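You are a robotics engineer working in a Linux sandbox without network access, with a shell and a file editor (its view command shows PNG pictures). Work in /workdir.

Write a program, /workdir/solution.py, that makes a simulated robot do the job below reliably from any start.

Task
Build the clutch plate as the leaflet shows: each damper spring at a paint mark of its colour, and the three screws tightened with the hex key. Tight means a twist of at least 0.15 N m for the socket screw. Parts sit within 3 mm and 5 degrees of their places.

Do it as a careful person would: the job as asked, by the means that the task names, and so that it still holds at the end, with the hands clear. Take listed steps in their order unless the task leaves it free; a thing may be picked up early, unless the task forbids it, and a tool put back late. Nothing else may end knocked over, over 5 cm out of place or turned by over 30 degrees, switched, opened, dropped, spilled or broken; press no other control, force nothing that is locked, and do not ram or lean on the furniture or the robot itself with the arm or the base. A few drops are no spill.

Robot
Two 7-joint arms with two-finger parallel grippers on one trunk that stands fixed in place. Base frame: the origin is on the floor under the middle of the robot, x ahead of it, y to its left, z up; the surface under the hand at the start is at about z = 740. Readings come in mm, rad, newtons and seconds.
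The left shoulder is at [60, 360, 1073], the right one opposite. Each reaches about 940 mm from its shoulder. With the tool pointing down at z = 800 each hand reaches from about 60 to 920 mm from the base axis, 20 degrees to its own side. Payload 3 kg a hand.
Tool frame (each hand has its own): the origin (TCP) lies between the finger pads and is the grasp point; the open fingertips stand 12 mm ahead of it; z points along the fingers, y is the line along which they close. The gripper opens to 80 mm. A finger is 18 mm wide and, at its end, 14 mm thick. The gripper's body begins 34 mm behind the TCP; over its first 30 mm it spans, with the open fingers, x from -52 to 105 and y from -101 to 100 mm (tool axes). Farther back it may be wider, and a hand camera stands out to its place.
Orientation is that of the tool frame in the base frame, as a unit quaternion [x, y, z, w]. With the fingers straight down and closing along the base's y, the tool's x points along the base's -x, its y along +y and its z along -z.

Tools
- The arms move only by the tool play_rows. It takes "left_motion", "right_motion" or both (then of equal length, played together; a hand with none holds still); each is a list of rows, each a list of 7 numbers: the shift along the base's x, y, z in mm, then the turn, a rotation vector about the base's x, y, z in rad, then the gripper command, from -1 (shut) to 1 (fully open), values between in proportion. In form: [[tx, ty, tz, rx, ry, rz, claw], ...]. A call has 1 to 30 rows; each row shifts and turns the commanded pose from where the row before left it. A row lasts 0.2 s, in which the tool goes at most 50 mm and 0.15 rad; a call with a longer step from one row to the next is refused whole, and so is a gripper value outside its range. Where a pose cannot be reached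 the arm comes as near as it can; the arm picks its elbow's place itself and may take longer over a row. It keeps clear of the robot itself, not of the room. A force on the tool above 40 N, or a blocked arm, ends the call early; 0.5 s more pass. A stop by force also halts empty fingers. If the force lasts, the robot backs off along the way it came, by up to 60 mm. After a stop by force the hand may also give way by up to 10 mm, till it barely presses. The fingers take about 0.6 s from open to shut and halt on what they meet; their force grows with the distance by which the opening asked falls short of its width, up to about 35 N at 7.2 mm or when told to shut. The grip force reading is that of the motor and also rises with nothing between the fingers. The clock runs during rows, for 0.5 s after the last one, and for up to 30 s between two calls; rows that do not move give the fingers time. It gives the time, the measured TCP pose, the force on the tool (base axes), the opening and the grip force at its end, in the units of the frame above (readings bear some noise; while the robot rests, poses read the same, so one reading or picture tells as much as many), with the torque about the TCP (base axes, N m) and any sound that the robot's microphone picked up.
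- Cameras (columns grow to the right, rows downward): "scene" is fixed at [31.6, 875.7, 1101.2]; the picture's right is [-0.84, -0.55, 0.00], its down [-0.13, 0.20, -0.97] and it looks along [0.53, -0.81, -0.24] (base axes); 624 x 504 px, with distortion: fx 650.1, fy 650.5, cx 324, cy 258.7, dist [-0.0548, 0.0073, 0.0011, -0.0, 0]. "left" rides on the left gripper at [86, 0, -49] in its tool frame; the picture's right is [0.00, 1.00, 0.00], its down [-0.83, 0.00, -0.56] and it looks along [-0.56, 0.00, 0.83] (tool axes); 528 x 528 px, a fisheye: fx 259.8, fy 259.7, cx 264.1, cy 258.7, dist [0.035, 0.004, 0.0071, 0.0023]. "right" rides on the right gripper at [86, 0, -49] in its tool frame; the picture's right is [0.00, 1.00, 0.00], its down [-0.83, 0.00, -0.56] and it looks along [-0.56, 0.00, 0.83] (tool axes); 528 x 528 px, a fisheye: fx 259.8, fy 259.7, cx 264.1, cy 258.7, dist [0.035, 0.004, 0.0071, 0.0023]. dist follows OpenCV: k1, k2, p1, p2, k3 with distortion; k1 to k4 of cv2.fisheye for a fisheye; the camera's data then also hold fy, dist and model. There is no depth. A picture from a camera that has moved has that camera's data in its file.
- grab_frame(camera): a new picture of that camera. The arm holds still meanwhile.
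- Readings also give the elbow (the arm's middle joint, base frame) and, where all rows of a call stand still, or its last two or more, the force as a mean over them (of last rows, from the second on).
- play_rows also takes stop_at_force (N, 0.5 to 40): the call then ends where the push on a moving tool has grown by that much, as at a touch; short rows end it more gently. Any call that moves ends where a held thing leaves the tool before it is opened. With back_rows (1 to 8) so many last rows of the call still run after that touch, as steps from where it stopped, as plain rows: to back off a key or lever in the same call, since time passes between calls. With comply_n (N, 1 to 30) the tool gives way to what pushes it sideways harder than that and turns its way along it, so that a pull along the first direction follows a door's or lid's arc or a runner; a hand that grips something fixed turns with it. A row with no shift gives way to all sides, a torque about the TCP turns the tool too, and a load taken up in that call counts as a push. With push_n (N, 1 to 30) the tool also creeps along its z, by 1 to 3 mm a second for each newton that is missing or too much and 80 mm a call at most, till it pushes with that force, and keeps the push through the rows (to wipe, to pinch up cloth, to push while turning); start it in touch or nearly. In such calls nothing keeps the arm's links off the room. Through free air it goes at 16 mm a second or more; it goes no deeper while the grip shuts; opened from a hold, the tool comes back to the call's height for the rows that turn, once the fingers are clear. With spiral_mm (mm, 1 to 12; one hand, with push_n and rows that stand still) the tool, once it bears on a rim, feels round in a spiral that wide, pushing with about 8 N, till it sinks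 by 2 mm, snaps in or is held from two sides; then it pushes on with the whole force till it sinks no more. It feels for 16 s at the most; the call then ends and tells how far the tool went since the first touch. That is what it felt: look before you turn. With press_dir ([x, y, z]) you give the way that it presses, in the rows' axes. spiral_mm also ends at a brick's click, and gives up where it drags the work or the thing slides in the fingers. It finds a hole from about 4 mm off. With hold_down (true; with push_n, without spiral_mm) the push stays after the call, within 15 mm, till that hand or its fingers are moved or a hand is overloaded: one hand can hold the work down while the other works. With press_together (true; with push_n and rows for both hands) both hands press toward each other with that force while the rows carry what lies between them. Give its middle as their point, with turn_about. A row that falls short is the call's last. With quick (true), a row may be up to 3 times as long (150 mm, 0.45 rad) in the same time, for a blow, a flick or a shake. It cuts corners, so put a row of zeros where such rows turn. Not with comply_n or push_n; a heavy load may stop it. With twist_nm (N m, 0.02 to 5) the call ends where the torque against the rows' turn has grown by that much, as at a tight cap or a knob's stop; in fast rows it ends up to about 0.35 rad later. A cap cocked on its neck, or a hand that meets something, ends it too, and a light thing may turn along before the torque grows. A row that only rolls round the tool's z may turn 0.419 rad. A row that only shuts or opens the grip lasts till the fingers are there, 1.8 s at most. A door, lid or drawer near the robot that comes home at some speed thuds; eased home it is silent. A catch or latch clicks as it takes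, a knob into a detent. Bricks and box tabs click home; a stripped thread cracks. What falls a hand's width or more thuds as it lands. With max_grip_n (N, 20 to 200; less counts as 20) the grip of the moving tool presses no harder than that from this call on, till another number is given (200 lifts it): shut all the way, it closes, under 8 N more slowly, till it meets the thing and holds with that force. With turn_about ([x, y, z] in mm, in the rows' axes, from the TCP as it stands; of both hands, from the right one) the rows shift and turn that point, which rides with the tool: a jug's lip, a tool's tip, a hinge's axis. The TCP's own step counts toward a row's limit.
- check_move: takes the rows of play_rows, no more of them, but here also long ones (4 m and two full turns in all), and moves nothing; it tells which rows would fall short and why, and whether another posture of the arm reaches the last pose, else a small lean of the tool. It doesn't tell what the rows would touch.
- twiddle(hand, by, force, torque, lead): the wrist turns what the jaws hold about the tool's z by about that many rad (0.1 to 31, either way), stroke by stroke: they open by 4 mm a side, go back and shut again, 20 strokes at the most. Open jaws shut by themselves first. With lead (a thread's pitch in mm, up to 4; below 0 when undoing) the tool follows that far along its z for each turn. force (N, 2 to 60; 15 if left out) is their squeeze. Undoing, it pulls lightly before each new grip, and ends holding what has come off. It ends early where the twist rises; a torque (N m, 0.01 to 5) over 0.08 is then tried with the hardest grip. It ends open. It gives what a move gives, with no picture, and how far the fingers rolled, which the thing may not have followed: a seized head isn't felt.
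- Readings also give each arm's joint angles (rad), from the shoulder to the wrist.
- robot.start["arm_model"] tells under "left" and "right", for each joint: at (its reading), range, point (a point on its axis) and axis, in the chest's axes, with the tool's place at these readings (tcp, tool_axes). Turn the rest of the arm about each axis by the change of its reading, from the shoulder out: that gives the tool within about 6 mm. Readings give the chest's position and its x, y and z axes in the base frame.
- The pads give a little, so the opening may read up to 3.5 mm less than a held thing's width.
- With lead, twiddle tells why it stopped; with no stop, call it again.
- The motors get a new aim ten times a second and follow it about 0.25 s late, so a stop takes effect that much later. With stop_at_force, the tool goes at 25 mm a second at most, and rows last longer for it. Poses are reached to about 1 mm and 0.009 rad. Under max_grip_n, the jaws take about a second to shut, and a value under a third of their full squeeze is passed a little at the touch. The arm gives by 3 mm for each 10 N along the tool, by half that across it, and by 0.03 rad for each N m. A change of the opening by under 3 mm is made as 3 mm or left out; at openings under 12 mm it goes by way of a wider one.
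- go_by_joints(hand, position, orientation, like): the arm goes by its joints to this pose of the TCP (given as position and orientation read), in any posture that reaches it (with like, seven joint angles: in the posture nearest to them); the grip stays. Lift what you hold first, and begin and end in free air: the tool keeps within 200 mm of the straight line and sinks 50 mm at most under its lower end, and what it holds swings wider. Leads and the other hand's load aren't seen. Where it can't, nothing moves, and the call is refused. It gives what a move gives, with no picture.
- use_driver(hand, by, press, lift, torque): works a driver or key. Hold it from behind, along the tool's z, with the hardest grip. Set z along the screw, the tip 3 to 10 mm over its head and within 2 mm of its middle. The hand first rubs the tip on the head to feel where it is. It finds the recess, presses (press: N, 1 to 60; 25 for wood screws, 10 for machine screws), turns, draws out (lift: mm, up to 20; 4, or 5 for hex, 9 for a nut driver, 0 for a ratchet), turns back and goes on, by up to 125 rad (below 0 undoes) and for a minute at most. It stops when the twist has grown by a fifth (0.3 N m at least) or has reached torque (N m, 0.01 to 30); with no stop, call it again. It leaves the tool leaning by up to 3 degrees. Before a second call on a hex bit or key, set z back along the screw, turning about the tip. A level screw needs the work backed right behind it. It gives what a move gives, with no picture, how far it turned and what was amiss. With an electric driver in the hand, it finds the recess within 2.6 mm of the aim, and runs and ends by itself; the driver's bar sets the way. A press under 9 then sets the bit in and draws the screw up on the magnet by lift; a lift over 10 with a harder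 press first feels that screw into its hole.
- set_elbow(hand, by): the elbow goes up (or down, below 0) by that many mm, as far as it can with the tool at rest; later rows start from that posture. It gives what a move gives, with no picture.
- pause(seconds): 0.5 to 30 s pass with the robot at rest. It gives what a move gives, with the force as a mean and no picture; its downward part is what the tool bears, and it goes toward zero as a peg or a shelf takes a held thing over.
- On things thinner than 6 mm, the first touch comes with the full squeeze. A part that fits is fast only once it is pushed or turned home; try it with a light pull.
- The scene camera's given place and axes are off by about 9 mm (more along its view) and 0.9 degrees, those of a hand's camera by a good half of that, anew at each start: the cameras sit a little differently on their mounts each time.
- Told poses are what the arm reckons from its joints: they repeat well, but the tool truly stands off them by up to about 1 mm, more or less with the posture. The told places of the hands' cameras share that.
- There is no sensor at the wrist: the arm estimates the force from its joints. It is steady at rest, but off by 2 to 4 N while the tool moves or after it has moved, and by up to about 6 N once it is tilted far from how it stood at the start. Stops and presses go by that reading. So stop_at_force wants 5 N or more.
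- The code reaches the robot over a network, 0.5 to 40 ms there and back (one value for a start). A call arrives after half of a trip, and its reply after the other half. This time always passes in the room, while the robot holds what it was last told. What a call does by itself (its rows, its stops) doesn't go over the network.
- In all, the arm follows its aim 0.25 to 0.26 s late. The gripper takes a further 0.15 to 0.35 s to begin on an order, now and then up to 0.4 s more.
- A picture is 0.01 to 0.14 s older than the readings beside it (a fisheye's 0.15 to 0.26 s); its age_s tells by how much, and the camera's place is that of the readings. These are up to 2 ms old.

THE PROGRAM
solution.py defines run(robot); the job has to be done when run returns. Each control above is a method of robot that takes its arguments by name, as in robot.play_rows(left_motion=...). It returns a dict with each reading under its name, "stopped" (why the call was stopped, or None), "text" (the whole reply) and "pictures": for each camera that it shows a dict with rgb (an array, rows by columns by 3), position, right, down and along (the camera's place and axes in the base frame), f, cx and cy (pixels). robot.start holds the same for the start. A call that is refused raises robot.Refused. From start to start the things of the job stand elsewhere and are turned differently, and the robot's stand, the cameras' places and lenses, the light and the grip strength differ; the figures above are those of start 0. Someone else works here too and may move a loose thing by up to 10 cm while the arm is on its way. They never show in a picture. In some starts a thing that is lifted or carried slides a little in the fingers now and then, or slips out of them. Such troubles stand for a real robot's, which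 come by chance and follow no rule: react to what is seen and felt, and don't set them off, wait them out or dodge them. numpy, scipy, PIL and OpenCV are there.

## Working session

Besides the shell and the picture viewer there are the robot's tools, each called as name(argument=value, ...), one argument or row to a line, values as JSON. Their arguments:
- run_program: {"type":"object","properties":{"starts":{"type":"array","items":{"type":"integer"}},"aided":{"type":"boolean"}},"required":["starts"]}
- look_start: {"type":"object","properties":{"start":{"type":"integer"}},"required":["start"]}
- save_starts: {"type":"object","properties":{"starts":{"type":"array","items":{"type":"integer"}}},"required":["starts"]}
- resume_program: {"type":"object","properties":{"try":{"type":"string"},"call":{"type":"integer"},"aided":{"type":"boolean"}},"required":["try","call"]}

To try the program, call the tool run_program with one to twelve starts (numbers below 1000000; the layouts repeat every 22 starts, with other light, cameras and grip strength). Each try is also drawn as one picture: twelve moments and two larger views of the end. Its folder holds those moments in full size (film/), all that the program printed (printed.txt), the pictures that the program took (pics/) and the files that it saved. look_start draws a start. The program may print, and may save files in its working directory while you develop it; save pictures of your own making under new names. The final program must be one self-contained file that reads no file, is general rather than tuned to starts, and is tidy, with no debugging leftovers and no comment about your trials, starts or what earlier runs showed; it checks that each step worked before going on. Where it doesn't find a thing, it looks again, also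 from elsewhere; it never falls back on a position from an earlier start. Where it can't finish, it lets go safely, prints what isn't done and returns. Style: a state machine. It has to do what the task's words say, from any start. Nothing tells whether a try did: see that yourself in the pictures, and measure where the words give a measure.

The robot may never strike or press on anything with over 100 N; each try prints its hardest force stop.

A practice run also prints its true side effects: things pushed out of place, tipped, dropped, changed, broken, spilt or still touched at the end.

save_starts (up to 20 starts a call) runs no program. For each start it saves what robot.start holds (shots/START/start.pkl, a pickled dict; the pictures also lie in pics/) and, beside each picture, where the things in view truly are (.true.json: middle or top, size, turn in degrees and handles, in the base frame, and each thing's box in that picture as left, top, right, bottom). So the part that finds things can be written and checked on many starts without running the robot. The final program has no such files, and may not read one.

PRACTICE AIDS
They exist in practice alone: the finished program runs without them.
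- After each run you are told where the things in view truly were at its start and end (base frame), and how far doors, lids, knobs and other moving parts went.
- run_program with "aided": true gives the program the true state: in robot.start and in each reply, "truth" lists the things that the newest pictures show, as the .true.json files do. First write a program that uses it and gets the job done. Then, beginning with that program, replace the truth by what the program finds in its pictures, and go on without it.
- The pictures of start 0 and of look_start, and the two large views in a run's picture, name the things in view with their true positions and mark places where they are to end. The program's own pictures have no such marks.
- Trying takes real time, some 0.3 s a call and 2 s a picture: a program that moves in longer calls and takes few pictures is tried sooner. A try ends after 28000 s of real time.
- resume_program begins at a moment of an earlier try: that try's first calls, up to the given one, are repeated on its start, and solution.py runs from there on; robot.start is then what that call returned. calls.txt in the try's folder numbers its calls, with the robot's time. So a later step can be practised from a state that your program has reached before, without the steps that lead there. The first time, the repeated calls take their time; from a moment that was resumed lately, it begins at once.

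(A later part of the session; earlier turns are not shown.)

```bash
cd /workdir && cat src/c_shapes.py src/d_parts.py src/e_room.py
```

```text
# ---------------------------------------------------------------- the parts' outlines

RED, YELLOW, BLUE, STEEL = (1, -1.3, 0.3), (-0.3, 1.3, -1), (-1, 0, 1), (-1, 0, 1)
ORANGE, BRIGHT = (1.6, -2, 0.4), np.float32([1, 0, -0.6])
UPRIGHT = attitude(0, np.pi / 2)
KEY_LENGTH = 108
SIXTHS = round_the_clock(6) + np.pi / 6
THIRDS = round_the_clock(3) + np.pi / 3
MARK_RADIUS, WINDOW_RADIUS, POST_RADIUS = 85.5, 52.0, 70.0


def turned(outline, angle):
    return carry(frame(turn=angle * Z), np.reshape(outline, (-1, 3))).reshape(-1, 6)


def circle(radius, centre=(0, 0, 0)):
    """Outline points with their outward normals; a negative radius makes a hole."""
    ways = heading(round_the_clock(int(16 + 1.5 * abs(radius))))
    return np.c_[centre + radius * ways, ways]


def oblong(long, wide):
    rows = [(t * long, side * wide / 2, 0, 0, side, 0) for side in (-1, 1) for t in np.linspace(-0.4, 0.4, 8)]
    rows += [(side * long / 2, t * wide, 0, side, 0, 0) for side in (-1, 1) for t in np.linspace(-0.33, 0.33, 6)]
    return np.array(rows)


def window(angle, radius, wide, long):
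    """Outline of an oblong hole that lies across the given heading."""
    rows = turned(oblong(long, wide), np.pi / 2) * [1, 1, 1, -1, -1, -1]
    return turned(rows + [radius, 0, 0, 0, 0, 0], angle)


def paint_mark(angle):
    normals = heading(np.r_[round_the_clock(12) + np.pi / 12, np.repeat([0, np.pi], 5)])
    along = np.r_[np.sign(normals[:12, 1]), np.tile(np.linspace(-0.8, 0.8, 5), 2)]
    return turned(np.c_[MARK_RADIUS * X + 10.3 * along[:, None] * Y + 3.5 * normals, normals], angle)


def hub_rims():
    rim = circle(74)
    notches = [window(angle, 68, 10, 16.5)[np.r_[8:28]] for angle in THIRDS]
    return [rim[np.cos(3 * bearing(rim.T)) > -0.88], *notches, *[window(a, WINDOW_RADIUS, 20.6, 36.6) for a in SIXTHS]]


def cover_rims():
    holes = [circle(-4.3, POST_RADIUS * heading(angle)) for angle in THIRDS]
    return [circle(80), *holes, *[window(a, WINDOW_RADIUS, 16, 37) for a in SIXTHS]]


class Plate:
    """A flat part with a boss (radius, height) in its middle; the origin lies in its top face."""

    contrast, least, sure = 0.02, 0.4, 0.6
    play = (2, 2, 2, 2, 2, 4)
    leans = [frame(turn=lean * way) for lean in (0.1, 0.22, 0.34) for way in heading(round_the_clock(8))]

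    def __init__(self, rims, thickness, tint, folds, boss=(0, 0)):
        self.rims, self.thickness, self.tint, self.folds, self.boss = np.vstack(rims), thickness, tint, folds, boss
        self.blocks = [self.rims[:, :3], circle(boss[0], boss[1] * Z)[:, :3]]
        self.hull = self.rims[:, :3] - thickness * Z

    def sharpness(self, strips):
        change = rate(strips) / (strips.mean((1, 2), keepdims=True) + 10)
        return length(change) if self.tint is None else -change @ unit(np.array(self.tint, float))

    def steadied(self, pose):
        """The pose made level if it nearly is."""
        return frame(place_of(pose), bearing(pose[:3, 0]) * Z) if pose[2, 2] > 0.995 else pose

    def outline(self, eye):
        """The points of the outline that the eye sees, with their outward normals."""
        points, normals = self.rims[:, :3].copy(), self.rims[:, 3:]
        points[dot(normals, eye - points) > 0, 2] -= self.thickness
        sight = unit(eye - points)
        normals = unit(normals * sight[:, 2:] - Z * dot(normals, sight)[:, None])
        seen = np.ones(len(points), bool)
        for level in np.linspace(0.2, 1, 5) * self.boss[1]:
            crossing = points + sight * ((level - points[:, 2]) / sight[:, 2])[:, None]
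            seen &= length(crossing[:, :2]) > self.boss[0] + 1.5
        return points[seen], normals[seen]


class Ring(Plate):
    """A ring's inner wall lies in the shade, so its hole shows by the upper edge."""

    def outline(self, eye):
        points, normals = super().outline(eye)
        points[length(points[:, :2]) < 25, 2] = 0
        return points, normals


class Rod:
    """A dark part made of cylinders (from, to, radius) along its x axis."""

    AROUND = np.roll(heading(round_the_clock(28)), 1, axis=1)

    def __init__(self, *sections):
        self.sections = sections
        self.blocks = [np.vstack([x * X + r * self.AROUND for x in ends]) for *ends, r in sections]
        self.hull = np.vstack(self.blocks)

    def sharpness(self, strips):
        tone = strips @ BRIGHT / (strips.mean((1, 2))[:, None] + 10)
        return 1.5 * either_way(rate(tone) - rate(tone, 5))

    def steadied(self, pose):
        """The pose without roll, and at a rise at which the part rests if it is near one."""
        rise = np.arcsin(np.clip(pose[2, 0], -1, 1))
        nearest = min(self.rises, key=lambda other: abs(other - rise))
        return frame(place_of(pose)) @ attitude(bearing(pose[:3, 0]), nearest if abs(nearest - rise) < self.slack else rise)

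    def rim(self, x, radius, eye, outward):
        """A circle round the axis: its points, and their normals across the line of sight, on the outward side."""
        points = x * X + radius * self.AROUND
        normals = unit(np.cross(np.cross(X, self.AROUND), eye - points))
        return np.c_[points, normals * np.sign(dot(normals, outward))[:, None]]

    def outline(self, eye):
        rows = []
        for start, end, radius in self.sections:
            for x, outward in ((start, -1), (end, 1)):
                on_edge = (self.AROUND @ eye > radius) != (outward * (eye[0] - x) > 0)
                rows.append(self.rim(x, radius, eye, self.AROUND + outward * X)[on_edge])
            swing = np.arccos(min(1, radius / length(eye[1:])))
            for way in np.roll(heading(bearing(eye[1:]) + np.array([-swing, swing])), 1, axis=1):
                rows.append(np.r_[radius * way, way] + np.outer(np.arange(start + 1.5, end - 1, 1.5), np.eye(6)[0]))
        points, normals = np.hsplit(np.vstack(rows), 2)
        probes = points + 0.8 * normals
        sight = eye - probes
        seen = np.ones(len(points), bool)
        for start, end, radius in self.sections:
            span = np.sort((np.array([[start], [end]]) - probes[:, 0]) / (sight[:, 0] + 1e-9), axis=0)
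            nearest = np.clip(-dot(probes[:, 1:], sight[:, 1:]) / dot(sight[:, 1:], sight[:, 1:]), *span)
            seen &= length(probes[:, 1:] + nearest[:, None] * sight[:, 1:]) > radius
        return points[seen], normals[seen]


class Screw(Rod):
    """A socket screw, or its head alone; the x axis points from the tip to the head."""

    sure, play = 0.5, (2, 2, 2, 0, 15, 15)
    rises, slack = (np.pi / 2, -np.pi / 2, 0.02, 0.27), 0.1

    def outline(self, eye):
        """The outline with the socket and the neck, where they show."""
        rows, way = [np.hstack(super().outline(eye))], unit(eye)
        if way[0] > 0.4:
            rows.append(self.rim(10, 3.2, eye, self.AROUND)[::2])
        if way[0] < 0.7:
            rows.append(self.rim(2, 6.5, eye, X)[self.AROUND @ unit(way - way[0] * X) > (0.75 if way[0] > 0 else 0.3)])
        return np.hsplit(np.vstack(rows), 2)


class Painted(Rod):
    """A cylinder of a strong colour."""

    contrast, least, sure, folds = 0.06, 0.56, 0.7, 2
    play = (3, 3, 3, 0, 10, 10)
    rises, slack = (0,), 0.06
    leans = [attitude(0, rise) for rise in (0.35, -0.35)]

    def __init__(self, long, wide, tint):
        super().__init__((-long / 2, long / 2, wide / 2))
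        self.rims, self.tint = oblong(long, wide), tint

    def sharpness(self, strips):
        return -0.3 * rate(np.clip((hue(strips, self.tint) - 0.25) / 0.35, 0, 1))


class Key(Painted):
    """The hex key by its handle; the shaft hangs from the handle's middle."""

    def __init__(self):
        super().__init__(80, 16, ORANGE)
        self.hull = np.vstack([self.hull, carry(UPRIGHT, KEY_SHAFT.hull[::7])])


class Shaft(Rod):
    """The key's shaft, of which the hand's camera sees the lower end; the tip counts threefold."""

    sure, play = 0.7, (0, 0, 0, 0, 3, 3)
    leans = [frame(turn=0.06 * ring * np.roll(way, 1)) for ring in range(1, 6) for way in heading(round_the_clock(6 * ring))]

    def outline(self, eye):
        points, normals = super().outline(eye)
        counts = (points[:, 0] < 36 - KEY_LENGTH) + 2 * (points[:, 0] < 1.5 - KEY_LENGTH)
        return points.repeat(counts, 0), normals.repeat(counts, 0)


KEY_SHAFT, KEY_HANDLE = Shaft((0.7 - KEY_LENGTH, -8, 2.85)), Painted(76, 16, ORANGE)
SCREW_HEAD = Screw((2, 9.8, 6.4))
STEEL_ON_STEEL = {'hub': Plate(hub_rims(), 0, None, 3, (21.5, 26)), 'cover': Plate(cover_rims(), 0, None, 3, (26, 20))}
MARKS = Plate([paint_mark(a) for a in SIXTHS], 0, (1, 0, -1), 6, (15, 46))
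WINDOWS = Plate([window(a, WINDOW_RADIUS, 16, 36.6) for a in SIXTHS], 0, (1, 0, -1), 6, (15, 46))


# ---------------------------------------------------------------- the parts and the leaflet's steps

COVER_LEVEL, FACING_LEVEL, DISC_LEVEL, BOARD_LEVEL, TABLE_LEVEL = 794.8, 780.3, 778.3, 752.3, 740.3
DISC_RADIUS, FACING_RADIUS = 140, 117.5
SPARE_PLACES = [(x, side * y) for x in (-18, 35, 90) for y in (210, 290) for side in (-1, 1)]
KEY_STAND = (-144, -350)
LEAD = 1.25

# rest: height of the origin over what the part lies on. alike: turns that leave the part the same.
# entry: lift from which it is lowered onto its seat. drop: least lift at which it is let go.
# leeway: how early it may touch down on its seat, having slid in the jaws.
# pat: the jaws' opening for a pat on the seated part, and the height of its top there over the origin.
# tolerance: how far any point of the seated part may lie from its place.
Kind = namedtuple('Kind', 'name shape side rest holds alike entry drop leeway pat tolerance', defaults=[None, 3.2])
# A way to hold a part: the hand's pose in the part's frame, and the jaws before and in the grip, give or take.
# plunge: how much deeper the fingertips go if nothing stops them.
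Hold = namedtuple('Hold', 'cost pose opening width give plunge', defaults=[2.5, 0])
Part = namedtuple('Part', 'kind pose hold', defaults=[None])


def spins(count, axis=Z):
    return np.array([frame(turn=angle * axis) for angle in round_the_clock(count)])


def ring(name, thickness, tint):
    holds = [Hold(cost + 8 * abs(pitch), hand_pose((gap - thickness) * Z, 0, pitch) @ frame(-12 * Z), 68, 57.1, plunge=1.8)
             for cost, gap in ((0, 0.4), (3, 1.4)) for pitch in (0, 0.1, -0.1, 0.2, -0.2)]
    shape = Ring([circle(29.3), circle(-21.8)], thickness, tint, None)
    return Kind(name, shape, 'right', thickness, holds, spins(36), 30, 3, 2.5, (48, 0))


def spring(name, tint):
    """Taken by its ends, a spring lies centred in the jaws; its sides are the second choice."""
    holds = [Hold(cost + abs(offset) / 2, hand_pose((0, offset, height), np.pi / 2), opening, 34.5)
             for cost, height, opening in ((0, 15, 48), (4, 16.5, 42)) for offset in (0, -3, 3, -6, 6, -8, 8)]
    holds += [Hold(cost + abs(offset) / 6, hand_pose((offset, 0, height)), opening, 18.5)
              for cost, height, opening in ((5, 9, 30), (9, 15.5, 25)) for offset in (0, -6, 6)]
    alike = np.vstack([spins(2) @ frame(turn=roll * X) for roll in (0, -0.12, 0.12, -0.24, 0.24)])
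    return Kind(name, Painted(34, 19.4, tint), 'left', 10, holds, alike, 18, 5.5, 2.5, (0, 9.7))


def boss_holds(height, width):
    return [Hold(0, hand_pose(height * Z, yaw), width + 14, width) for yaw in np.arange(4) * np.pi / 6]


def screw_holds():
    """By the head, at these angles to the screw."""
    return [Hold(cost, frame(6 * X, np.radians(angle - 90) * Y) @ frame((offset, 0, -depth)), 22, 12.2)
            for angle in (0, 10, -10, 20, -20, 32, 45, 56, 63, 69, 74)
            for cost, offset, depth in ((0, 0, 7), (0.3, 0, 9.3), (2, 3, 9.3), (2, -3, 9.3), (3, 5.5, 9.3), (3, -5.5, 9.3))]


def pinches(screw, pitch):
    """Rough holds from above that take a screw anyhow as it lies, good enough to carry it to a free place."""
    hull, head, holds = carry(screw, SCREW.shape.hull), carry(screw, 6 * X), []
    for yaw in round_the_clock(36):
        closing = heading(yaw + np.pi / 2)
        across = (hull - head) @ closing
        tips = np.r_[head[:2], hull[:, 2].min() + 1.8] + closing * (across.min() + across.max()) / 2
        skew = abs(np.sin(2 * (yaw - bearing(screw[:3, 0])))) * length(screw[:2, 0])
        pose = inverse(screw) @ hand_pose(tips, yaw, pitch)
        for offset in (0, 2.5, -2.5, 5, -5, 7, -7):
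            lift = max(0, 9 * abs(pitch) - offset * pitch)
            holds.append(Hold(6 + offset ** 2 / 12 + skew + lift, pose @ frame((offset, 0, -12 - lift)), 28, 14, 9.5))
    return holds


def key_holds():
    """By the handle, at slants at which it does not hide the tip from the camera."""
    slants = [0 * Z, *[slant * way for slant in (0.17, 0.28, 0.38) for way in heading(round_the_clock(8))]]
    return [Hold(4 * length(slant), hand_pose(0 * Z, 0, *slant[:2]), 34, 15.2) for slant in slants if slant[0] < 0.13]


WASHER = ring('friction washer', 3, RED)
BLUE_RING = ring('preload ring', 2, BLUE)
RED_SPRING, YELLOW_SPRING = spring('red spring', RED), spring('yellow spring', YELLOW)
HUB = Kind('hub', Plate(hub_rims(), 6, STEEL, 3, (21.5, 26)), 'left', 6, boss_holds(17, 43), spins(3), 48, 0, 8.5, (50, 0))
COVER = Kind('cover', Plate(cover_rims(), 2.5, STEEL, 3, (26, 11.5)), 'right', 2.5, boss_holds(13.5, 51.9),
             spins(3), 34, 0, 8.5, (58, 0))
SCREW = Kind('screw', Screw((-9.7, 2, 3.8), *SCREW_HEAD.sections), 'right', 10, screw_holds(), spins(36, X), 11, 0, 3.4)
KEY = Kind('hex key', Key(), 'right', KEY_LENGTH, key_holds(), spins(2), 55, 0, 12, tolerance=14)
KEY_IN_STAND = frame((*KEY_STAND, BOARD_LEVEL + KEY_LENGTH - DISC_LEVEL), np.pi / 2 * Z)


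def leaflet(colours):
    """The parts in their order with their seats; colours tells which spring each paint mark asks for."""
    springs = [Part(kind, frame(WINDOW_RADIUS * heading(angle) + 6 * Z, (angle + np.pi / 2) * Z))
               for kind in (RED_SPRING, YELLOW_SPRING) for angle, mark in zip(SIXTHS, colours) if mark is kind]
    screws = [Part(SCREW, frame(POST_RADIUS * heading(angle) + 22 * Z) @ UPRIGHT) for angle in THIRDS]
    return [Part(WASHER, frame(3 * Z)), Part(HUB, frame(9 * Z)), *springs, Part(WASHER, frame(12 * Z)),
            Part(BLUE_RING, frame(14 * Z)), Part(COVER, frame(16.5 * Z)), *screws, Part(KEY, KEY_IN_STAND)]


def resting(kind, place, turn, level):
    """The pose in which a part, so turned, just touches a surface."""
    return frame((*place[:2], level - carry(turn, kind.shape.hull)[:, 2].min())) @ turn


def stands():
    """Poses of a screw that stands on its tip on the disc's facing."""
    return [(6, resting(SCREW, FACING_RADIUS * heading(angle), UPRIGHT, FACING_LEVEL - DISC_LEVEL))
            for angle in np.radians(np.arange(90, 271, 15))]


def beds(kind):
    """Poses in which a part can be laid on the board. A screw is best left with its head towards the robot."""
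    rises = (0, 0.27, 0.6, -0.45, -0.65) if kind is SCREW else (0,)
    return [(14 + abs(yaw) + 5 * abs(rise), resting(kind, place, attitude(np.pi + yaw, rise), BOARD_LEVEL - DISC_LEVEL))
            for place in SPARE_PLACES for yaw in (0, -0.8, 0.8, -1.6, 1.6) for rise in rises]


# ---------------------------------------------------------------- room to move

BOARD = ((-174, -392), (152, 392))
TABLE_EDGE, WALL = -221, -615
PEGS = [(-74, y) for y in (-190, -265, -340)]
CUPS = [(-142, y) for y in (-180, -228, -276)]
FIXTURES = [((0, 0), DISC_RADIUS, DISC_LEVEL), ((0, 0), 15, 824), (KEY_STAND, 11, 785),
            *[(FACING_RADIUS * way[:2], 22.5, FACING_LEVEL) for way in heading(round_the_clock(48))],
            *[(POST_RADIUS * heading(angle)[:2], 7, 791.8) for angle in THIRDS],
            *[(peg, 24, 760.3) for peg in PEGS], *[(peg, 17, 767) for peg in PEGS], *[(cup, 10, 765) for cup in CUPS]]


@lru_cache(maxsize=None)
def hand_points(opening):
    """Points that fill the hand, from boxes in the tool frame: (x from, to, y from, to, z from, to, spacing)."""
    gap = opening / 2
    boxes = [(-half, half, *sorted([side * gap, side * (gap + thick)]), *span, 3)
             for side in (-1, 1) for half, thick, span in ((9, 14, (-8, 12)), (11, 28, (-34, -8)))]
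    boxes += [(-23, 23, -103, 103, -60, -33, 9), (-29, 29, -103, 103, -98, -60, 9), (-33, 33, -105, 105, -150, -98, 11),
              (-54, -28, -27, 27, -92, -50, 9), (28, 80, -9, 9, -108, -68, 9), (76, 116, -16, 16, -92, -52, 9),
              (-46, 46, -46, 46, -260, -105, 13)]
    clouds = []
    for x0, x1, y0, y1, z0, z1, spacing in boxes:
        ticks = [np.linspace(a, b, int((b - a) / step) + 2) for a, b, step in
                 ((x0, x1, spacing), (y0, y1, spacing), (z0, z1, 2 * spacing))]
        clouds.append(np.stack(np.meshgrid(*ticks), -1).reshape(-1, 3))
    return np.vstack(clouds)


def hand_with(load, opening):
    """The hand and its load as points in the tool frame."""
    points = hand_points(round(opening))
    return np.vstack([points, carry(load.pose, load.kind.shape.hull)]) if load else points


class Room:
    """The heights of all that stands on the table, on a grid of 1 mm round the disc."""

    CORNER, SIZE = np.array([-450, -800]), (1000, 1600)

    def __init__(self, disc):
        self.disc = disc
        self.built, self.loose = [Part(KEY, disc @ KEY_IN_STAND)], []

    def at(self, place, level):
        """A place on the board in the base frame."""
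        return np.r_[carry(self.disc, np.r_[place, 0])[:2], level]

    def holes(self):
        """The poses of a screw that stands in a cup or, not yet turned, in a post."""
        places = [self.at(cup, 763.3) for cup in CUPS] + [self.at(POST_RADIUS * heading(a)[:2], 800.3) for a in THIRDS]
        return [frame(place) @ UPRIGHT for place in places]

    def others(self, pose):
        """The loose parts but for the one at this pose."""
        return [part for part in self.loose if apart(part.pose, pose) > 9]

    def cells(self, points):
        cells = carry(inverse(self.disc), points)[..., :2] - self.CORNER
        return np.clip(cells.round().astype(int), 0, np.array(self.SIZE) - 1)

    def heights(self, margin=0, parts=()):
        """The map with the fixtures, the built and the given parts, all widened by the margin."""
        heights = np.full(self.SIZE, TABLE_LEVEL, np.float32)
        (x0, y0), (x1, y1) = np.array(BOARD) + [[-margin], [margin]] - self.CORNER
        heights[x0:x1, y0:y1] = BOARD_LEVEL
        xs, ys = (np.arange(size) + corner for size, corner in zip(self.SIZE, self.CORNER))
        heights[:, np.abs(ys + 40) < 290 + margin] += np.clip(3 * (xs - 165 + margin), 0, 265)[:, None]
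        heights[:, ys < WALL + 10 + margin] = 3000
        blocks = [circle(radius, self.at(place, top))[:, :3] for place, radius, top in FIXTURES]
        blocks += [carry(part.pose, block) for part in (*self.built, *parts) for block in part.kind.shape.blocks]
        for block in sorted(blocks, key=lambda block: block[:, 2].max()):
            outline = cv2.convexHull(self.cells(block)[:, ::-1].astype(np.int32))
            cv2.fillConvexPoly(heights, outline, block[:, 2].max())
            cv2.polylines(heights, [outline], True, block[:, 2].max(), max(1, 2 * margin))
        return heights

    def maps(self, parts=(), margins=(8, 4, 2, 1)):
        """Maps with ever smaller margins, each with a cost for the crowding."""
        return [(self.heights(margin, parts), 4 / margin ** 1.5) for margin in margins]

    def under(self, heights, points):
        cells = self.cells(points)
        return heights[cells[..., 0], cells[..., 1]]

    def headroom(self, heights, points):
        return (points[..., 2] - self.under(heights, points)).min(-1)

    def ground(self, point):
        """The point at the level on which things lie around it."""
        return np.r_[point[:2], np.median(self.under(self.heights(), point + 100 * heading(round_the_clock(24))))]

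    def settled(self, part, eye):
        """The part moved along the line of sight to where it rests on what lies under it."""
        heights, pose = self.heights(), part.pose
        for _ in range(2):
            level = np.percentile(self.under(heights, carry(pose, part.kind.shape.hull)), 70)
            pose = along_sight(pose, eye, level + part.kind.rest)
        return Part(part.kind, pose)

    def surfaces(self, part):
        """The levels on which the lowest point of a part may lie."""
        radius = length(part.kind.shape.hull[:, :2]).max() + 6
        around = np.vstack([place_of(part.pose) + r * heading(round_the_clock(24)) for r in (0, radius / 2, radius)])
        levels, counts = np.unique(self.under(self.heights(), around), return_counts=True)
        return levels[counts > 2]

    def seated(self, part):
        """The part moved onto the surface that it all but touches, if there is one."""
        gaps = self.surfaces(part) - carry(part.pose, part.kind.shape.hull)[:, 2].min()
        gap = min(gaps, key=abs, default=np.inf)
        return Part(part.kind, shifted(part.pose, gap * Z)) if abs(gap) < 2.5 else part

    def way_out(self, part):
        """The shift that draws a part out from under the disc's rim."""
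        points = carry(inverse(self.disc) @ part.pose, part.kind.shape.hull)
        depth = DISC_RADIUS + 5 - length(points[points[:, 2] < -9, :2]).min(initial=np.inf)
        return max(depth, 0) * unit((place_of(part.pose) - place_of(self.disc)) * (1, 1, 0))


def along_sight(pose, eye, level):
    sight = place_of(pose) - eye
    return shifted(pose, sight * (level - pose[2, 3]) / sight[2])
```

```bash
cd /workdir && cat src/f_arm.py
```

```text
# ---------------------------------------------------------------- an arm

PARKS = {'left': (400, 470, 1250), 'right': (400, -360, 1370)}
Choice = namedtuple('Choice', 'cost pose hold part', defaults=[None] * 3)
NO_CHOICE = Choice(np.inf)


def cost_of(choice):
    return choice.cost


class Arm:
    """One arm with its gripper and its camera."""

    def __init__(self, robot, side):
        self.robot, self.side, self.room = robot, side, None
        model, start = robot.start['arm_model'][side], robot.start
        chest = np.array(start['chest axes']).T
        self.pivots = start['chest position'] + np.array(model['point']) @ chest.T
        self.axes = unit(np.array(model['axis']) @ chest.T)
        self.limits, self.zero = np.array(model['range']), np.array(model['at'])
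        self.home = frame(start['chest position'] + chest @ model['tcp'],
                          Rotation.from_matrix(chest @ np.array(model['tool_axes']).T).as_rotvec())
        self.mirror = np.array([model['axis'][0][2], 1] * 4)[:7].round()
        self.note(start)
        self.goal, self.opening = self.pose, 80
        self.mount, self.gain = inverse(self.pose) @ told_pose(start['pictures'][side]), 1.0
        self.disc = None  # the disc as this arm sees it
        self.load = None  # the part in the jaws, with its pose in the tool frame
        self.failures = []  # poses that were tried in vain

    def note(self, reply):
        self.stopped = reply.get('stopped')
        turn = Rotation.from_quat(reply[self.side + '_orientation']).as_rotvec()
        self.pose = frame(reply[self.side + '_position'], turn)
        self.joints = np.array(reply[self.side + '_joint angles'])
        self.width, self.elbow = reply[self.side + '_width'], np.array(reply[self.side + '_elbow'])

    # ---- kinematics

    def reach(self, joints):
        """The tool's pose at these joint angles."""
        pose = np.eye(4)
        for pivot, axis, angle in zip(self.pivots, self.axes, joints - self.zero):
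            pose = pose @ frame(pivot, axis * angle) @ frame(-pivot)
        return pose @ self.home

    def postures(self, pose):
        """Joint angles that give the pose, over the range of the last joint, and how strained each is.

        Only postures with the elbow on top count: those are the ones that the arm keeps by itself."""
        x, y, z, p = pose[:3].T
        q7 = np.linspace(*self.limits[6], 230) * self.mirror[6]
        u = np.outer(np.sin(q7), y) - np.outer(np.cos(q7), x)
        v = p - 207 * z - 88 * u - self.pivots[0]
        with np.errstate(invalid='ignore'):
            q4 = 0.467 + np.arccos((dot(v, v) - 326.6 ** 2 - 392.8 ** 2) / (2 * 326.6 * 392.8))
            c4, s4 = np.cos(q4), np.sin(q4)
            along = 384 + 316 * c4 + 82.5 * s4
            q6 = np.arctan2(dot(v, u), v @ z) - np.arccos(along / np.hypot(dot(v, u), v @ z))
        a5 = np.outer(np.cos(q6), z) + np.sin(q6)[:, None] * u
        e5 = (v - along[:, None] * a5) / (82.5 * c4 - 82.5 - 316 * s4)[:, None]
        a4, a6 = np.cross(a5, e5), np.cross(u, z)
        a3 = c4[:, None] * a5 - s4[:, None] * e5
        lean = np.where(dot(np.cross(Z, a3), a4) < 0, -1, 1)
        q1 = np.arctan2(lean * a3[:, 1], lean * a3[:, 0])
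        q2 = lean * np.arccos(np.clip(a3[:, 2], -1, 1))
        a2 = heading(q1 + np.pi / 2)
        q3 = np.arctan2(dot(np.cross(a2, a4), a3), dot(a2, a4))
        q5 = np.arctan2(dot(np.cross(a4, a6), a5), dot(a4, a6))
        joints = np.c_[q1, q2, q3, q4, q5, q6, q7] * self.mirror
        slack = np.c_[joints - self.limits[:, 0], self.limits[:, 1] - joints, q4 - 0.65, joints[:, 6] + 3.5].min(1)
        elbow = self.pivots[0] + 316 * a3 + 82.5 * np.cross(a4, a3)
        gap = elbow[:, 1] - self.room.at((0, WALL), 0)[1]
        strain = q3 ** 2 + q5 ** 2 + 0.12 / np.maximum(slack, 0.01) + (np.maximum(200 - gap, 0) / 40) ** 2
        wrist = v + self.pivots[0]
        clear = (gap > 150) & (wrist[:, 2] > np.where(length(wrist - self.room.at(KEY_STAND, 860)) < 130, 940, 880))
        natural = (np.abs(a4[:, 2]) < 0.05) & (np.abs(q3) < 1.2) & (np.abs(q5) < 1.6)
        return joints, np.where((slack > 0.08) & clear & natural, strain, np.inf)

    def strain(self, pose):
        """How hard it is to reach a pose and to rise from it. Near the shoulder the hand must be able to rise far."""
        near = length(place_of(pose) - self.pivots[0]) < 600
        return max(self.postures(shifted(pose, lift * Z))[1].min() for lift in (0, 45, 140)[:2 + near])

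    def points(self):
        return hand_with(self.load, max(self.opening, self.width))

    def choose(self, options, points, maps, limit=np.inf):
        """The cheapest pose that the arm reaches and where these points of the hand have room.

        An option may hold a whole stack of poses."""
        stacks = [np.reshape(option.pose, (-1, 4, 4)) for option in options]
        owners, poses = np.repeat(np.arange(len(options)), list(map(len, stacks))), np.vstack(stacks)
        costs = np.hstack([option.cost + 4 * slant_of(stack) for option, stack in zip(options, stacks)])
        costs += sum(4 * ((apart(poses, other) < 4) & (turn_between(poses, other) < 0.2)) for other in self.failures)
        hopeful = np.flatnonzero((costs < limit) & (slant_of(poses) < 1.32))
        samples = points[::37] @ poses[hopeful, :3, :3].transpose(0, 2, 1) + place_of(poses[hopeful])[:, None]
        best = NO_CHOICE
        for index in sorted(hopeful[self.room.headroom(maps[-1][0], samples) > 0.2], key=costs.__getitem__):
            pose, cost = poses[index], costs[index]
            if cost >= limit:
                break
            cloud = carry(pose, points)
            cost += next((crowding for heights, crowding in maps if self.room.headroom(heights, cloud) > 0.2), np.inf)
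            if cost < limit:
                cost += self.strain(pose)
            if cost < limit:
                best, limit = options[owners[index]]._replace(cost=cost, pose=pose), cost
        return best

    def stroke(self, pose, heights):
        """The widest clockwise turn about the upright through the tool: the pose that it begins in, and its angle."""
        poses, joints = [spun(pose, -angle, place_of(pose)) for angle in round_the_clock(36)], np.full((36, 7), np.nan)
        for index, turned_pose in enumerate(poses):
            postures, strains = self.postures(turned_pose)
            if self.strain(turned_pose) < 2.5 and self.room.headroom(heights, carry(turned_pose, hand_points(24))) > 0.2:
                joints[index] = postures[strains.argmin()]
        links = (np.abs(np.roll(joints, -1, 0) - joints).max(1) < 0.4) & (np.abs(joints[:, 6]) < 2.6)
        runs = [np.argmin(np.r_[np.roll(links, -index), False]) for index in range(36)]
        return poses[np.argmax(runs)], max(runs) * np.pi / 18

    # ---- motion

    def play(self, rows, **options):
        for first in range(0, len(rows), 30):
            motion = [[*map(float, row), self.opening / 40 - 1] for row in rows[first:first + 30]]
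            self.note(self.robot.play_rows(**{self.side + '_motion': motion}, **options))
            if self.stopped:
                self.goal = self.pose
                return False
        return True

    def follow(self, poses, **options):
        """Move through the poses, a row each. Tells whether the move ran to its end."""
        rows = [np.r_[place_of(after) - place_of(before), rotation_of(after @ inverse(before))]
                for before, after in zip([self.goal, *poses], poses)]
        self.goal = poses[-1]
        done = self.play(rows, **options)
        if 'push_n' in options:
            self.goal = shifted(self.goal, (self.pose[2, 3] - self.goal[2, 3] - 0.3 * options['push_n']) * Z)
        return done

    def slide(self, pose, step=30.0, **options):
        """Move in a straight line."""
        shift, turn = place_of(pose) - place_of(self.goal), rotation_of(pose @ inverse(self.goal))
        count = int(np.ceil(max(length(shift) / step, length(turn) / 0.14, 1)))
        return self.follow([frame(place_of(self.goal) + share * shift, share * turn) @ frame(-place_of(self.goal)) @ self.goal
                            for share in np.arange(1, count + 1) / count], **options)

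    def turn(self, angle, point, lead=0.0, step=0.14, **options):
        """Turn clockwise about the upright through a point, sinking by the lead for each full turn."""
        count = int(np.ceil(abs(angle) / step))
        return self.follow([shifted(spun(self.goal, -part, point), -lead * part / (2 * np.pi) * Z)
                            for part in angle * np.arange(1, count + 1) / count], **options)

    def glide(self, pose, step=30.0):
        """Move in a straight line through free air."""
        if not self.slide(pose, step) or length(place_of(self.pose) - place_of(pose)) > 5:
            raise Trouble(f'the {self.side} arm did not get to its place')

    def feel(self, pose, force=7.0, step=3.0):
        """Move gently till the hand meets something. Returns the way that was left to go."""
        self.slide(pose, step, stop_at_force=force)
        return length(place_of(self.pose) - place_of(pose))

    def lift(self, height, step=15.0):
        self.glide(shifted(self.goal, height * Z), step)

    def wait(self, seconds):
        self.note(self.robot.pause(seconds=seconds))

    def grip(self, opening):
        if opening != self.opening:
            self.opening = opening
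            self.play([np.zeros(6)])

    def travel(self, pose):
        """Go to a pose, as low as the things on the way allow.

        A load is carried in slow rows, unless the arm folds up: rows would then swing the elbow out."""
        if apart(pose, self.goal) < 2 and turn_between(pose, self.goal) < 0.05:
            return self.glide(pose, 20)
        if abs(self.joints[2]) > 1.7:
            self.untwist()
        start, end, first, last = self.route(pose)
        self.failures.append(pose)
        if start[2, 3] > self.goal[2, 3] + 1:
            self.glide(start, 20)
        gently = self.load and max(slant_of(start), slant_of(end)) < 0.6 and last[1] > 0.2
        if gently or not self.swing(end, last):
            self.trace(end, first, last)
            if np.abs(self.joints - last).max() > 0.6:
                self.swing(end, last)
        if end[2, 3] > pose[2, 3]:
            self.glide(pose, 20)
        self.failures.pop()

    def raise_elbow(self):
        """Draw the elbow up and away if it has swung towards the wall."""
        if self.elbow[1] < self.room.at((0, WALL), 0)[1] + 130:
            self.note(self.robot.set_elbow(hand=self.side, by=100))

    def untwist(self):
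        """Bring a twisted upper arm back to its usual posture, high up where the hand has room to swing."""
        pose = hand_pose((520, PARKS[self.side][1] / 2, 1150))
        postures, strains = self.postures(pose)
        self.slide(raised(self.goal, 1050))
        self.slide(shifted(self.goal, place_of(pose) - place_of(self.goal)))
        self.swing(pose, postures[strains.argmin()])

    def route(self, pose):
        """The lowest free way to a pose: its two ends, and the joint angles there."""
        heights, points = self.room.heights(18, self.room.loose), self.points()
        start, first, end, last = self.goal, self.joints, None, None
        for level in range(780, 1200, 20):
            (starts, early), (ends, late) = (self.postures(raised(each, level)) for each in (self.goal, pose))
            if level > self.goal[2, 3] and early.min() < np.inf:
                start, first = raised(self.goal, level), starts[np.nanargmin(early + length(starts - self.joints) ** 2)]
            if late.min() < np.inf:
                end, last = raised(pose, level), ends[late.argmin()]
            if end is not None and all(self.room.headroom(heights, carry(self.reach(joints), points)) > 14
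                                       for joints in np.linspace(first, last, 16)):
                return start, end, first, last
        self.failures.append(pose)
        raise Missed(f'the {self.side} arm has no free way')

    def swing(self, pose, joints):
        """Go to a pose by the joints. Tells whether the robot found a way."""
        turn = Rotation.from_matrix(pose[:3, :3]).as_quat()
        try:
            self.note(self.robot.go_by_joints(hand=self.side, position=place_of(pose).tolist(),
                                              orientation=turn.tolist(), like=joints.tolist()))
        except self.robot.Refused:
            return False
        self.goal = self.pose if self.stopped else pose
        if self.stopped:
            raise Trouble(f'the {self.side} arm was stopped on its way')
        return True

    def trace(self, pose, first, last):
        """Go to a pose in short rows, along the way that the tool takes between two postures."""
        errors = [inverse(self.reach(joints)) @ end for joints, end in ((first, self.goal), (last, pose))]
        errors = [np.r_[place_of(error), 100 * rotation_of(error)] for error in errors]
        poses = np.array([moved(self.reach(joints), error)
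                          for joints, error in zip(np.linspace(first, last, 300), np.linspace(*errors, 300))])
        steps = np.maximum(length(np.diff(place_of(poses), axis=0)) / 24, turn_between(poses[1:], poses[:-1]) / 0.12)
        if not self.follow([*poses[1:][np.diff(np.cumsum(steps) // 1, prepend=0) > 0], pose]):
            raise Trouble(f'the {self.side} arm was stopped on its way')
        if length(place_of(self.pose) - place_of(pose)) > 5 and not self.swing(pose, last):
            raise Trouble(f'the {self.side} arm did not get to its place')

    def park(self):
        self.travel(hand_pose(PARKS[self.side]))

    # ---- sight

    def look(self):
        self.wait(0.5)
        picture = self.robot.grab_frame(camera=self.side)['pictures'][self.side]
        return View(picture, self.pose @ self.mount, self.gain)

    def look_at(self, point, height, yaw=0.0, insist=0.3, slant=0.2, aside=0.0):
        """Take a picture of a point from a height; slant and aside set the camera off, as shares of the height."""
        options = []
        for turn in wrapped(round_the_clock(12)):
            sight = carry(frame(turn=(yaw + turn) * Z), (slant, aside, -1))
            for pitch, roll, _ in [0 * Z, *0.2 * heading(round_the_clock(8)), *0.4 * heading(round_the_clock(8))]:
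                pose = hand_pose(point - height * sight, yaw + turn, pitch, roll) @ frame(-place_of(self.mount))
                askew = np.arccos(min(1, unit(sight) @ (pose @ self.mount)[:3, 2]))
                cost = insist * abs(turn) + 2 * np.hypot(pitch, roll) + 20 * max(0, askew - 0.55)
                options += [Choice(cost + back / 25, shifted(pose, -back * sight)) for back in (0, 50)]
        pose = self.choose(options, self.points(), self.room.maps(self.room.loose, [20])).pose
        if pose is None:
            raise Missed(f'the {self.side} camera cannot be brought there')
        self.travel(pose)
        return self.look()
```

```bash
cd /workdir && sed -n 1,330p src/h_job.py
```

```text
# ---------------------------------------------------------------- the job

LOOKOUTS = {'left': [(-50, 310), (60, 400), (-120, 420), (-20, 0), (-120, 150), (-70, -200)],
            'right': [(-70, -240), (60, -340), (-120, -380), (-20, 0), (-120, -100), (-70, 200)]}
SEARCH = [0 * X, *0.9 * heading(round_the_clock(6)), *1.7 * heading(round_the_clock(12))]
SIDEWAYS = (0, 1, 1, 0, 0, 0)
HEAD_TOP = 10 * X  # the top of a screw in its own frame
SEATED_HEAD = 802.6  # its level when the screw is home
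LEFT_FOR_KEY = 1.6  # how far above that the fingers leave it
SOCKET_DEPTH = 4.9
TWIST = 0.3
PATIENCE = 10  # setbacks that one step may have


def measure(room, part, views):
    """The pose of a part from several views; the first of them gave its rough place."""
    if part.kind is SCREW:
        return measure_screw(room, part, views)
    shape, eye = part.kind.shape, views[0].eye
    pose, share = fit(views, shape, part.pose, shape.play)
    if share < shape.sure:
        turns = [frame(turn=rotation_of(part.pose)) @ lean for lean in (frame(), *shape.leans)]
        starts = [along_sight(frame(place_of(part.pose)) @ turn, eye, resting(part.kind, 0 * Z, turn, level)[2, 3])
                  for level in room.surfaces(part) for turn in turns]
        rough = sorted((fit(views, shape, start, shape.play, (6, 3)) for start in starts), key=lambda item: -item[1])
        fine = [fit(views, shape, start, shape.play) for start, _ in rough[:4]]
        pose, share = max([(pose, share), *fine], key=lambda item: item[1])
    return confirm(room.seated(Part(part.kind, shape.steadied(pose))), shape, views)


def measure_screw(room, part, views):
    for hole in room.holes():
        if apart(hole, part.pose) < 9:
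            pose, share = fit(views, SCREW_HEAD, hole, SIDEWAYS, (3, 2))
            if share > SCREW_HEAD.sure:
                return confirm(Part(SCREW, pose), SCREW_HEAD, views)
    rough = sweep(views, SCREW.shape, place_of(part.pose), room.surfaces(part))
    pose, share = fit(views, SCREW.shape, rough, SCREW.shape.play, (3, 2, 2))
    if share < 0.42:
        raise Missed('what was sighted is no screw')
    return confirm(room.seated(Part(SCREW, SCREW.shape.steadied(pose))), SCREW.shape, views)


def confirm(part, shape, views):
    """The part at its exact place on its level, if the last view still shows it there."""
    pose = fit(views, shape, part.pose, np.c_[part.pose[:2, :3], np.zeros((2, 3))], (3, 2))[0]
    if fit(views[-1:], shape, pose, [0.3, 0.3, 0.3, 0, 0, 0], (3,))[1] < 0.18:
        raise Missed(f'the {part.kind.name} is not where it was seen')
    return Part(part.kind, pose)


def measure_key(view, tool, held):
    """The key's pose in the jaws: slid to where the handle's end shows, and swung to where the tip shows."""
    shape = KEY_SHAFT
    for reaches in ((16, 8, 4, 2), (4, 2)):
        start = fit([view], KEY_HANDLE, tool @ held, (6, 0, 0, 0, 0, 0), reaches)[0] @ UPRIGHT
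        shaft, share = fit([view], shape, start, shape.play)
        if share < shape.sure:
            rough = max((fit([view], shape, start @ lean, shape.play, (6, 3)) for lean in shape.leans), key=lambda item: item[1])
            shaft, share = fit([view], shape, rough[0], shape.play)
        if share < shape.sure:
            raise Missed('the tip of the key does not show')
        held = inverse(tool) @ shaft @ inverse(UPRIGHT)
        along = unit(np.cross(Y, held[:3, 2]))
        held[:3, :2] = np.c_[along, np.cross(held[:3, 2], along)]
    return held


def righted(load):
    """The key as it would hang if it had not swung in the jaws."""
    return load._replace(pose=frame(place_of(load.pose), rotation_of(inverse(load.hold.pose))))


def key_on(point, load, yaw=0.0):
    """The hand's pose with the key upright and its tip at a point."""
    return frame(point + KEY_LENGTH * Z, yaw * Z) @ inverse(load.pose)


class Job:
    """The state machine. Each state is a method that returns the next one."""

    def __init__(self, robot):
        self.robot, self.room = robot, None
        self.arms = {side: Arm(robot, side) for side in ('left', 'right')}
        self.arm, self.parked = None, set()
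        self.todo, self.untightened = [], []
        self.step = None  # the step whose seat the part in hand goes to
        self.target, self.views = None, []  # the grasp that is planned, and the views that it rests on
        self.socket, self.stroke, self.misses = None, 0, 0  # where the key turns, and how far at a time
        self.setbacks, self.lost_at = 0, None
        self.doubts = 0  # how often the part has been checked since it was last taken

    def use(self, side):
        """Work with this arm, the other being out of the way."""
        for other in self.arms.keys() - self.parked - {side}:
            self.arms[other].park()
        self.arm, self.parked = self.arms[side], self.arms.keys() - {side}
        if self.arm.disc is not None:
            self.room.disc = self.arm.disc
        return self.arm

    # ---- getting ready

    def find_disc(self):
        left = self.arms['left']
        views = [View(picture, told_pose(picture)) for picture in map(self.robot.start['pictures'].get, self.arms)]
        for place in ((520, 200, 1080), (680, 150, 1080), None):
            found = [item for view in views for item in spot(view, WINDOWS, (600, 0, DISC_LEVEL), 260, 3)]
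            score, pose = max(found, key=lambda item: item[0], default=(0, None))
            if score > 0.55:
                break
            if place is None:
                raise Trouble('the clutch disc is not in sight')
            left.glide(hand_pose(place))
            views = [left.look()]
        self.room = Room(frame(place_of(pose), wrapped(rotation_of(pose)[2], np.pi / 3) * Z))
        for arm in self.arms.values():
            arm.room = self.room
        return self.calibrate

    def calibrate(self):
        """Learn where each camera truly sits, and read the paint marks."""
        for side in ('left', 'right'):
            if self.arms[side].disc is not None:
                continue
            arm, views, tools = self.use(side), [], []
            for yaw, slant, aside in ((-1.2, 0.2, 0), (0, 0.35, 0.4), (0, 0.35, -0.4), (1.2, 0.2, 0)):
                views.append(arm.look_at(place_of(self.room.disc), 180 + 15 * self.setbacks, yaw, 2, slant, aside))
                tools.append(arm.pose)
            arm.mount, disc = calibrate(views, tools, arm.mount, self.room.disc)
            bare_steel = np.vstack([radius * heading(round_the_clock(60)) for radius in (32, 72)])
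            arm.gain = 100 / np.median([view.colours_at(carry(disc, bare_steel)) for view in views], (0, 1))
            marks = np.median([view.colours_at(carry(disc, MARK_RADIUS * heading(SIXTHS))) for view in views], 0)
            colours = [RED_SPRING if hue(c, RED) > hue(c, YELLOW) else YELLOW_SPRING for c in marks * arm.gain]
            if colours.count(RED_SPRING) != 3:
                raise Trouble('the paint marks cannot be read')
            arm.disc = self.room.disc = disc
            self.room.built = [Part(KEY, disc @ KEY_IN_STAND)]
            self.todo = leaflet(colours)
        return self.next_step

    def next_step(self):
        self.setbacks = self.doubts = 0
        for arm in self.arms.values():
            arm.failures = []
        if self.todo and self.todo[0].kind is KEY:
            self.room.loose += [part for part in self.room.built if part.kind is KEY]
            self.room.built = [part for part in self.room.built if part.kind is not KEY]
        return self.find if self.todo else self.finish

    # ---- planning

    def grasp(self, part):
        """The easiest grasp of a part that also lets the hand do the next thing with it."""
        kind, best = part.kind, NO_CHOICE
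        maps = self.room.maps(self.room.others(part.pose))
        groups = [[Choice(hold.cost, part.pose @ kind.alike @ hold.pose, hold, part)] for hold in kind.holds]
        stood_up = part.pose[2, 0] > 0.99 and part.pose[2, 3] > DISC_LEVEL
        if kind is SCREW and not stood_up:
            groups += [[Choice(hold.cost, part.pose @ hold.pose, hold, part) for hold in pinches(part.pose, pitch)]
                       for pitch in (0, 0.15, -0.15, 0.3, -0.3, 0.45, -0.45)]
        for group in groups:
            options = [option._replace(cost=option.cost + self.reluctance(option.pose)) for option in group]
            choice = self.arm.choose(options, hand_points(group[0].hold.opening), maps, min(best.cost, 50))
            if choice is not NO_CHOICE:
                load = Part(kind, inverse(choice.hold.pose), choice.hold)
                cost = choice.cost + self.release(load, best.cost - choice.cost, not stood_up).cost
                best = min(best, choice._replace(cost=cost + (self.effort(load) if kind is KEY else 0)), key=cost_of)
        return best

    def reluctance(self, poses):
        """A cost for turning the hand far, and for a low slant."""
        return 0.1 * turn_between(poses, self.arm.goal) + 100 * (slant_of(poses) > 0.9)

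    def open_steps(self, kind):
        """The steps that come next; like parts may go in in any order."""
        return list(takewhile(lambda step: step.kind is kind, self.todo))

    def release(self, load, limit=np.inf, may_rest=True):
        """The easiest pose from which a load can be let go: on its seat, or a screw also where it can be taken better."""
        kind, best = load.kind, NO_CHOICE
        if load.hold.give < 3:
            options = []
            for step in self.open_steps(kind):
                poses = self.arm.disc @ step.pose @ kind.alike @ inverse(load.pose)
                options += [Choice(extra / 4 + 100 * (slant_of(poses) > 0.45), shifted(poses, (kind.drop + extra) * Z), part=step)
                            for extra in (0, 2, 6, 8, 11)]
            best = self.arm.choose(options, hand_points(round(load.hold.width + 4)), [(self.room.heights(1), 0)], 50)
        if kind is SCREW and may_rest:
            for rests in (stands(), beds(SCREW))[load.hold.give > 3:]:
                if min(cost for cost, _ in rests) < min(best.cost, limit):
                    best = min(best, self.put_down(load, rests, min(best.cost, limit)), key=cost_of)
        return best

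    def put_down(self, load, rests, limit=np.inf):
        """The easiest pose in which a load can be put down in one of these ways."""
        options = [Choice(cost, shifted(self.arm.disc @ rest, 3 * Z) @ load.kind.alike @ inverse(load.pose))
                   for cost, rest in rests]
        maps = self.room.maps(self.room.loose, (20, 6))
        return self.arm.choose(options, hand_with(load, load.hold.opening), maps, limit)

    def effort(self, load):
        """A cost for the strokes that the key, so held, needs at the screws."""
        heights = self.room.heights(4)
        poses = [key_on(carry(self.arm.disc @ screw, HEAD_TOP), load) for screw in self.untightened]
        return sum(4 / angle if angle > 1.3 else 50 for _, angle in (self.arm.stroke(pose, heights) for pose in poses))

    def take_aim(self, part):
        self.target = self.grasp(part)
        if self.target is NO_CHOICE:
            raise Missed(f'the {part.kind.name} cannot be grasped there')
        return self.target

    # ---- finding and taking a part

    def note_parts(self, view, centre, half):
        """Bring the room's loose parts up to date within a square."""
        room, wanted = self.room, [step.kind for step in self.todo]
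        kinds = {kind.name: kind for kind in wanted if kind is wanted[0] or (kind.pat and kind.side == self.arm.side)}
        room.loose = [part for part in room.loose
                      if part.kind.name not in kinds or np.abs(place_of(part.pose) - centre)[:2].max() > half]
        for kind in kinds.values():
            middle = np.r_[centre[:2], centre[2] + kind.rest]
            sighted = dark_spots(view, middle, half) if kind is SCREW else spot(view, kind.shape, middle, half)
            parts = [room.settled(Part(kind, pose), view.eye) for _, pose in sighted]
            room.loose += [part for part in parts if self.is_new(part)][:wanted.count(kind) + 2 * (kind is SCREW)]

    def is_new(self, part):
        """Whether what was sighted lies on the table and is none of the parts that are built in."""
        x = carry(inverse(self.room.disc), place_of(part.pose))[0]
        known = [other for other in self.room.built if other.kind is part.kind and part.kind is not WASHER]
        return TABLE_EDGE + 4 < x < 175 and all(apart(other.pose, part.pose) > 13 for other in known)

    def survey(self, centre):
        y = carry(inverse(self.room.disc), centre)[1]
        arm = self.use(self.arm.side if abs(y) < 160 else 'left' if y > 0 else 'right')
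        self.note_parts(arm.look_at(centre, 300), centre, 210)

    def find(self):
        """Look for the next part, farther and farther afield, till one is found that a hand can take."""
        kind, tried = self.todo[0].kind, []
        for centre in [self.lost_at, *[self.room.at(place, 0) for place in LOOKOUTS[kind.side]]]:
            if centre is not None:
                with suppress(Missed):
                    self.survey(self.room.ground(centre))
            first = self.arm.side if self.setbacks else kind.side
            for side in sorted(self.arms, key=lambda side: (len(self.arms[side].failures) // 2, side != first)):
                parts = [part for part in self.room.loose if part.kind is kind
                         and not any(side == other and apart(pose, part.pose) < 10 for other, pose in tried)]
                if parts:
                    self.use(side)
                for grasp, part in sorted(zip(map(self.grasp, parts), parts), key=self.urgency):
                    tried.append((side, part.pose))
                    with suppress(Missed):
                        return self.inspect(part, grasp)
        raise Trouble(f'no {kind.name} is within reach')

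    def urgency(self, candidate):
        """What lies on the disc is taken first, then what is easiest."""
        grasp, part = candidate
        return apart(part.pose, self.room.disc) > DISC_RADIUS, grasp.cost

    def inspect(self, part, grasp):
        """Look at a part from close by and plan its grasp."""
        arm, room, (kind, pose, _) = self.arm, self.room, part
        yaw = 0 if grasp is NO_CHOICE or kind is SCREW else bearing(-grasp.pose[:3, 0])
        self.views = [arm.look_at(place_of(pose), 150, yaw)]
        self.note_parts(self.views[0], place_of(pose) - kind.rest * Z, 50)
        near = [part for part in room.loose if part.kind is kind and apart(part.pose, pose) < 22]
        if not near:
            raise Missed(f'the {kind.name} is not where it was seen')
        part = min(near, key=lambda part: apart(part.pose, pose))
        if kind is SCREW or grasp is NO_CHOICE or self.setbacks:
            self.views += [arm.look_at(place_of(part.pose), 100, yaw, 0.6, 0.5, aside) for aside in (0.7, -0.7)]
            part = measure(room, part, self.views)
        else:
            part = Part(kind, fit(self.views, kind.shape, part.pose, [4, 4, 0, 0, 0, 10])[0])
        self.lost_at = None
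        for step in self.open_steps(kind):
            seat = arm.disc @ step.pose
            if apart(seat, part.pose) < 3 and kind is not KEY:
                self.step = step
                if kind is SCREW:
                    return self.run_down
                if self.doubts < 2:
                    return self.check
                if part.pose[2, 3] < seat[2, 3] + 2 and self.grasp(part) is NO_CHOICE:
                    return self.tick_off(seat)
        self.take_aim(part)
        return self.pick

    def pick(self):
        arm, grasp = self.arm, self.target
        arm.grip(grasp.hold.opening)
        arm.travel(shifted(grasp.pose, 32 * Z))
        grasp = self.take_aim(measure(self.room, grasp.part, [*self.views, arm.look()]))
        self.close_on(grasp)
        self.doubts = 0
        way_out = self.room.way_out(grasp.part)
        if way_out.any():
            arm.lift(3)
            arm.glide(shifted(arm.goal, way_out), 8)
        arm.lift(45 if arm.load.kind is KEY else 30)
        self.check_load(arm.look())
        return self.gauge_key if arm.load.kind is KEY else self.place

    def close_on(self, grasp):
        arm, (kind, pose, _), hold = self.arm, grasp.part, grasp.hold
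        arm.grip(hold.opening)
        if turn_between(grasp.pose, arm.goal) > 0.5:
            arm.travel(shifted(grasp.pose, 32 * Z))
        arm.glide(shifted(grasp.pose, 22 * Z))
        arm.failures.append(grasp.pose)
        if arm.feel(shifted(grasp.pose, -hold.plunge * Z), 9, 5) > 2.5 + hold.plunge:
            raise Trouble(f'the fingers met something on their way to the {kind.name}')
        arm.grip(0)
        if abs(arm.width - hold.width) > hold.give:
            arm.grip(hold.opening)
            raise Trouble(f'the jaws did not close rightly on the {kind.name}')
        arm.failures.pop()
        held = inverse(arm.pose) @ grasp.pose @ inverse(hold.pose)
        held[1, 3] = inverse(hold.pose)[1, 3]
        if isinstance(kind.shape, Rod):
            held[:3, :3] = hold.pose[:3, :3].T
        arm.load = Part(kind, held, hold)
        self.room.loose = self.room.others(pose)

    def check_load(self, view):
        """See that the part is still in the jaws. Follow a screw or the key if it has turned or slid there."""
        arm, (kind, held, hold) = self.arm, self.arm.load
```

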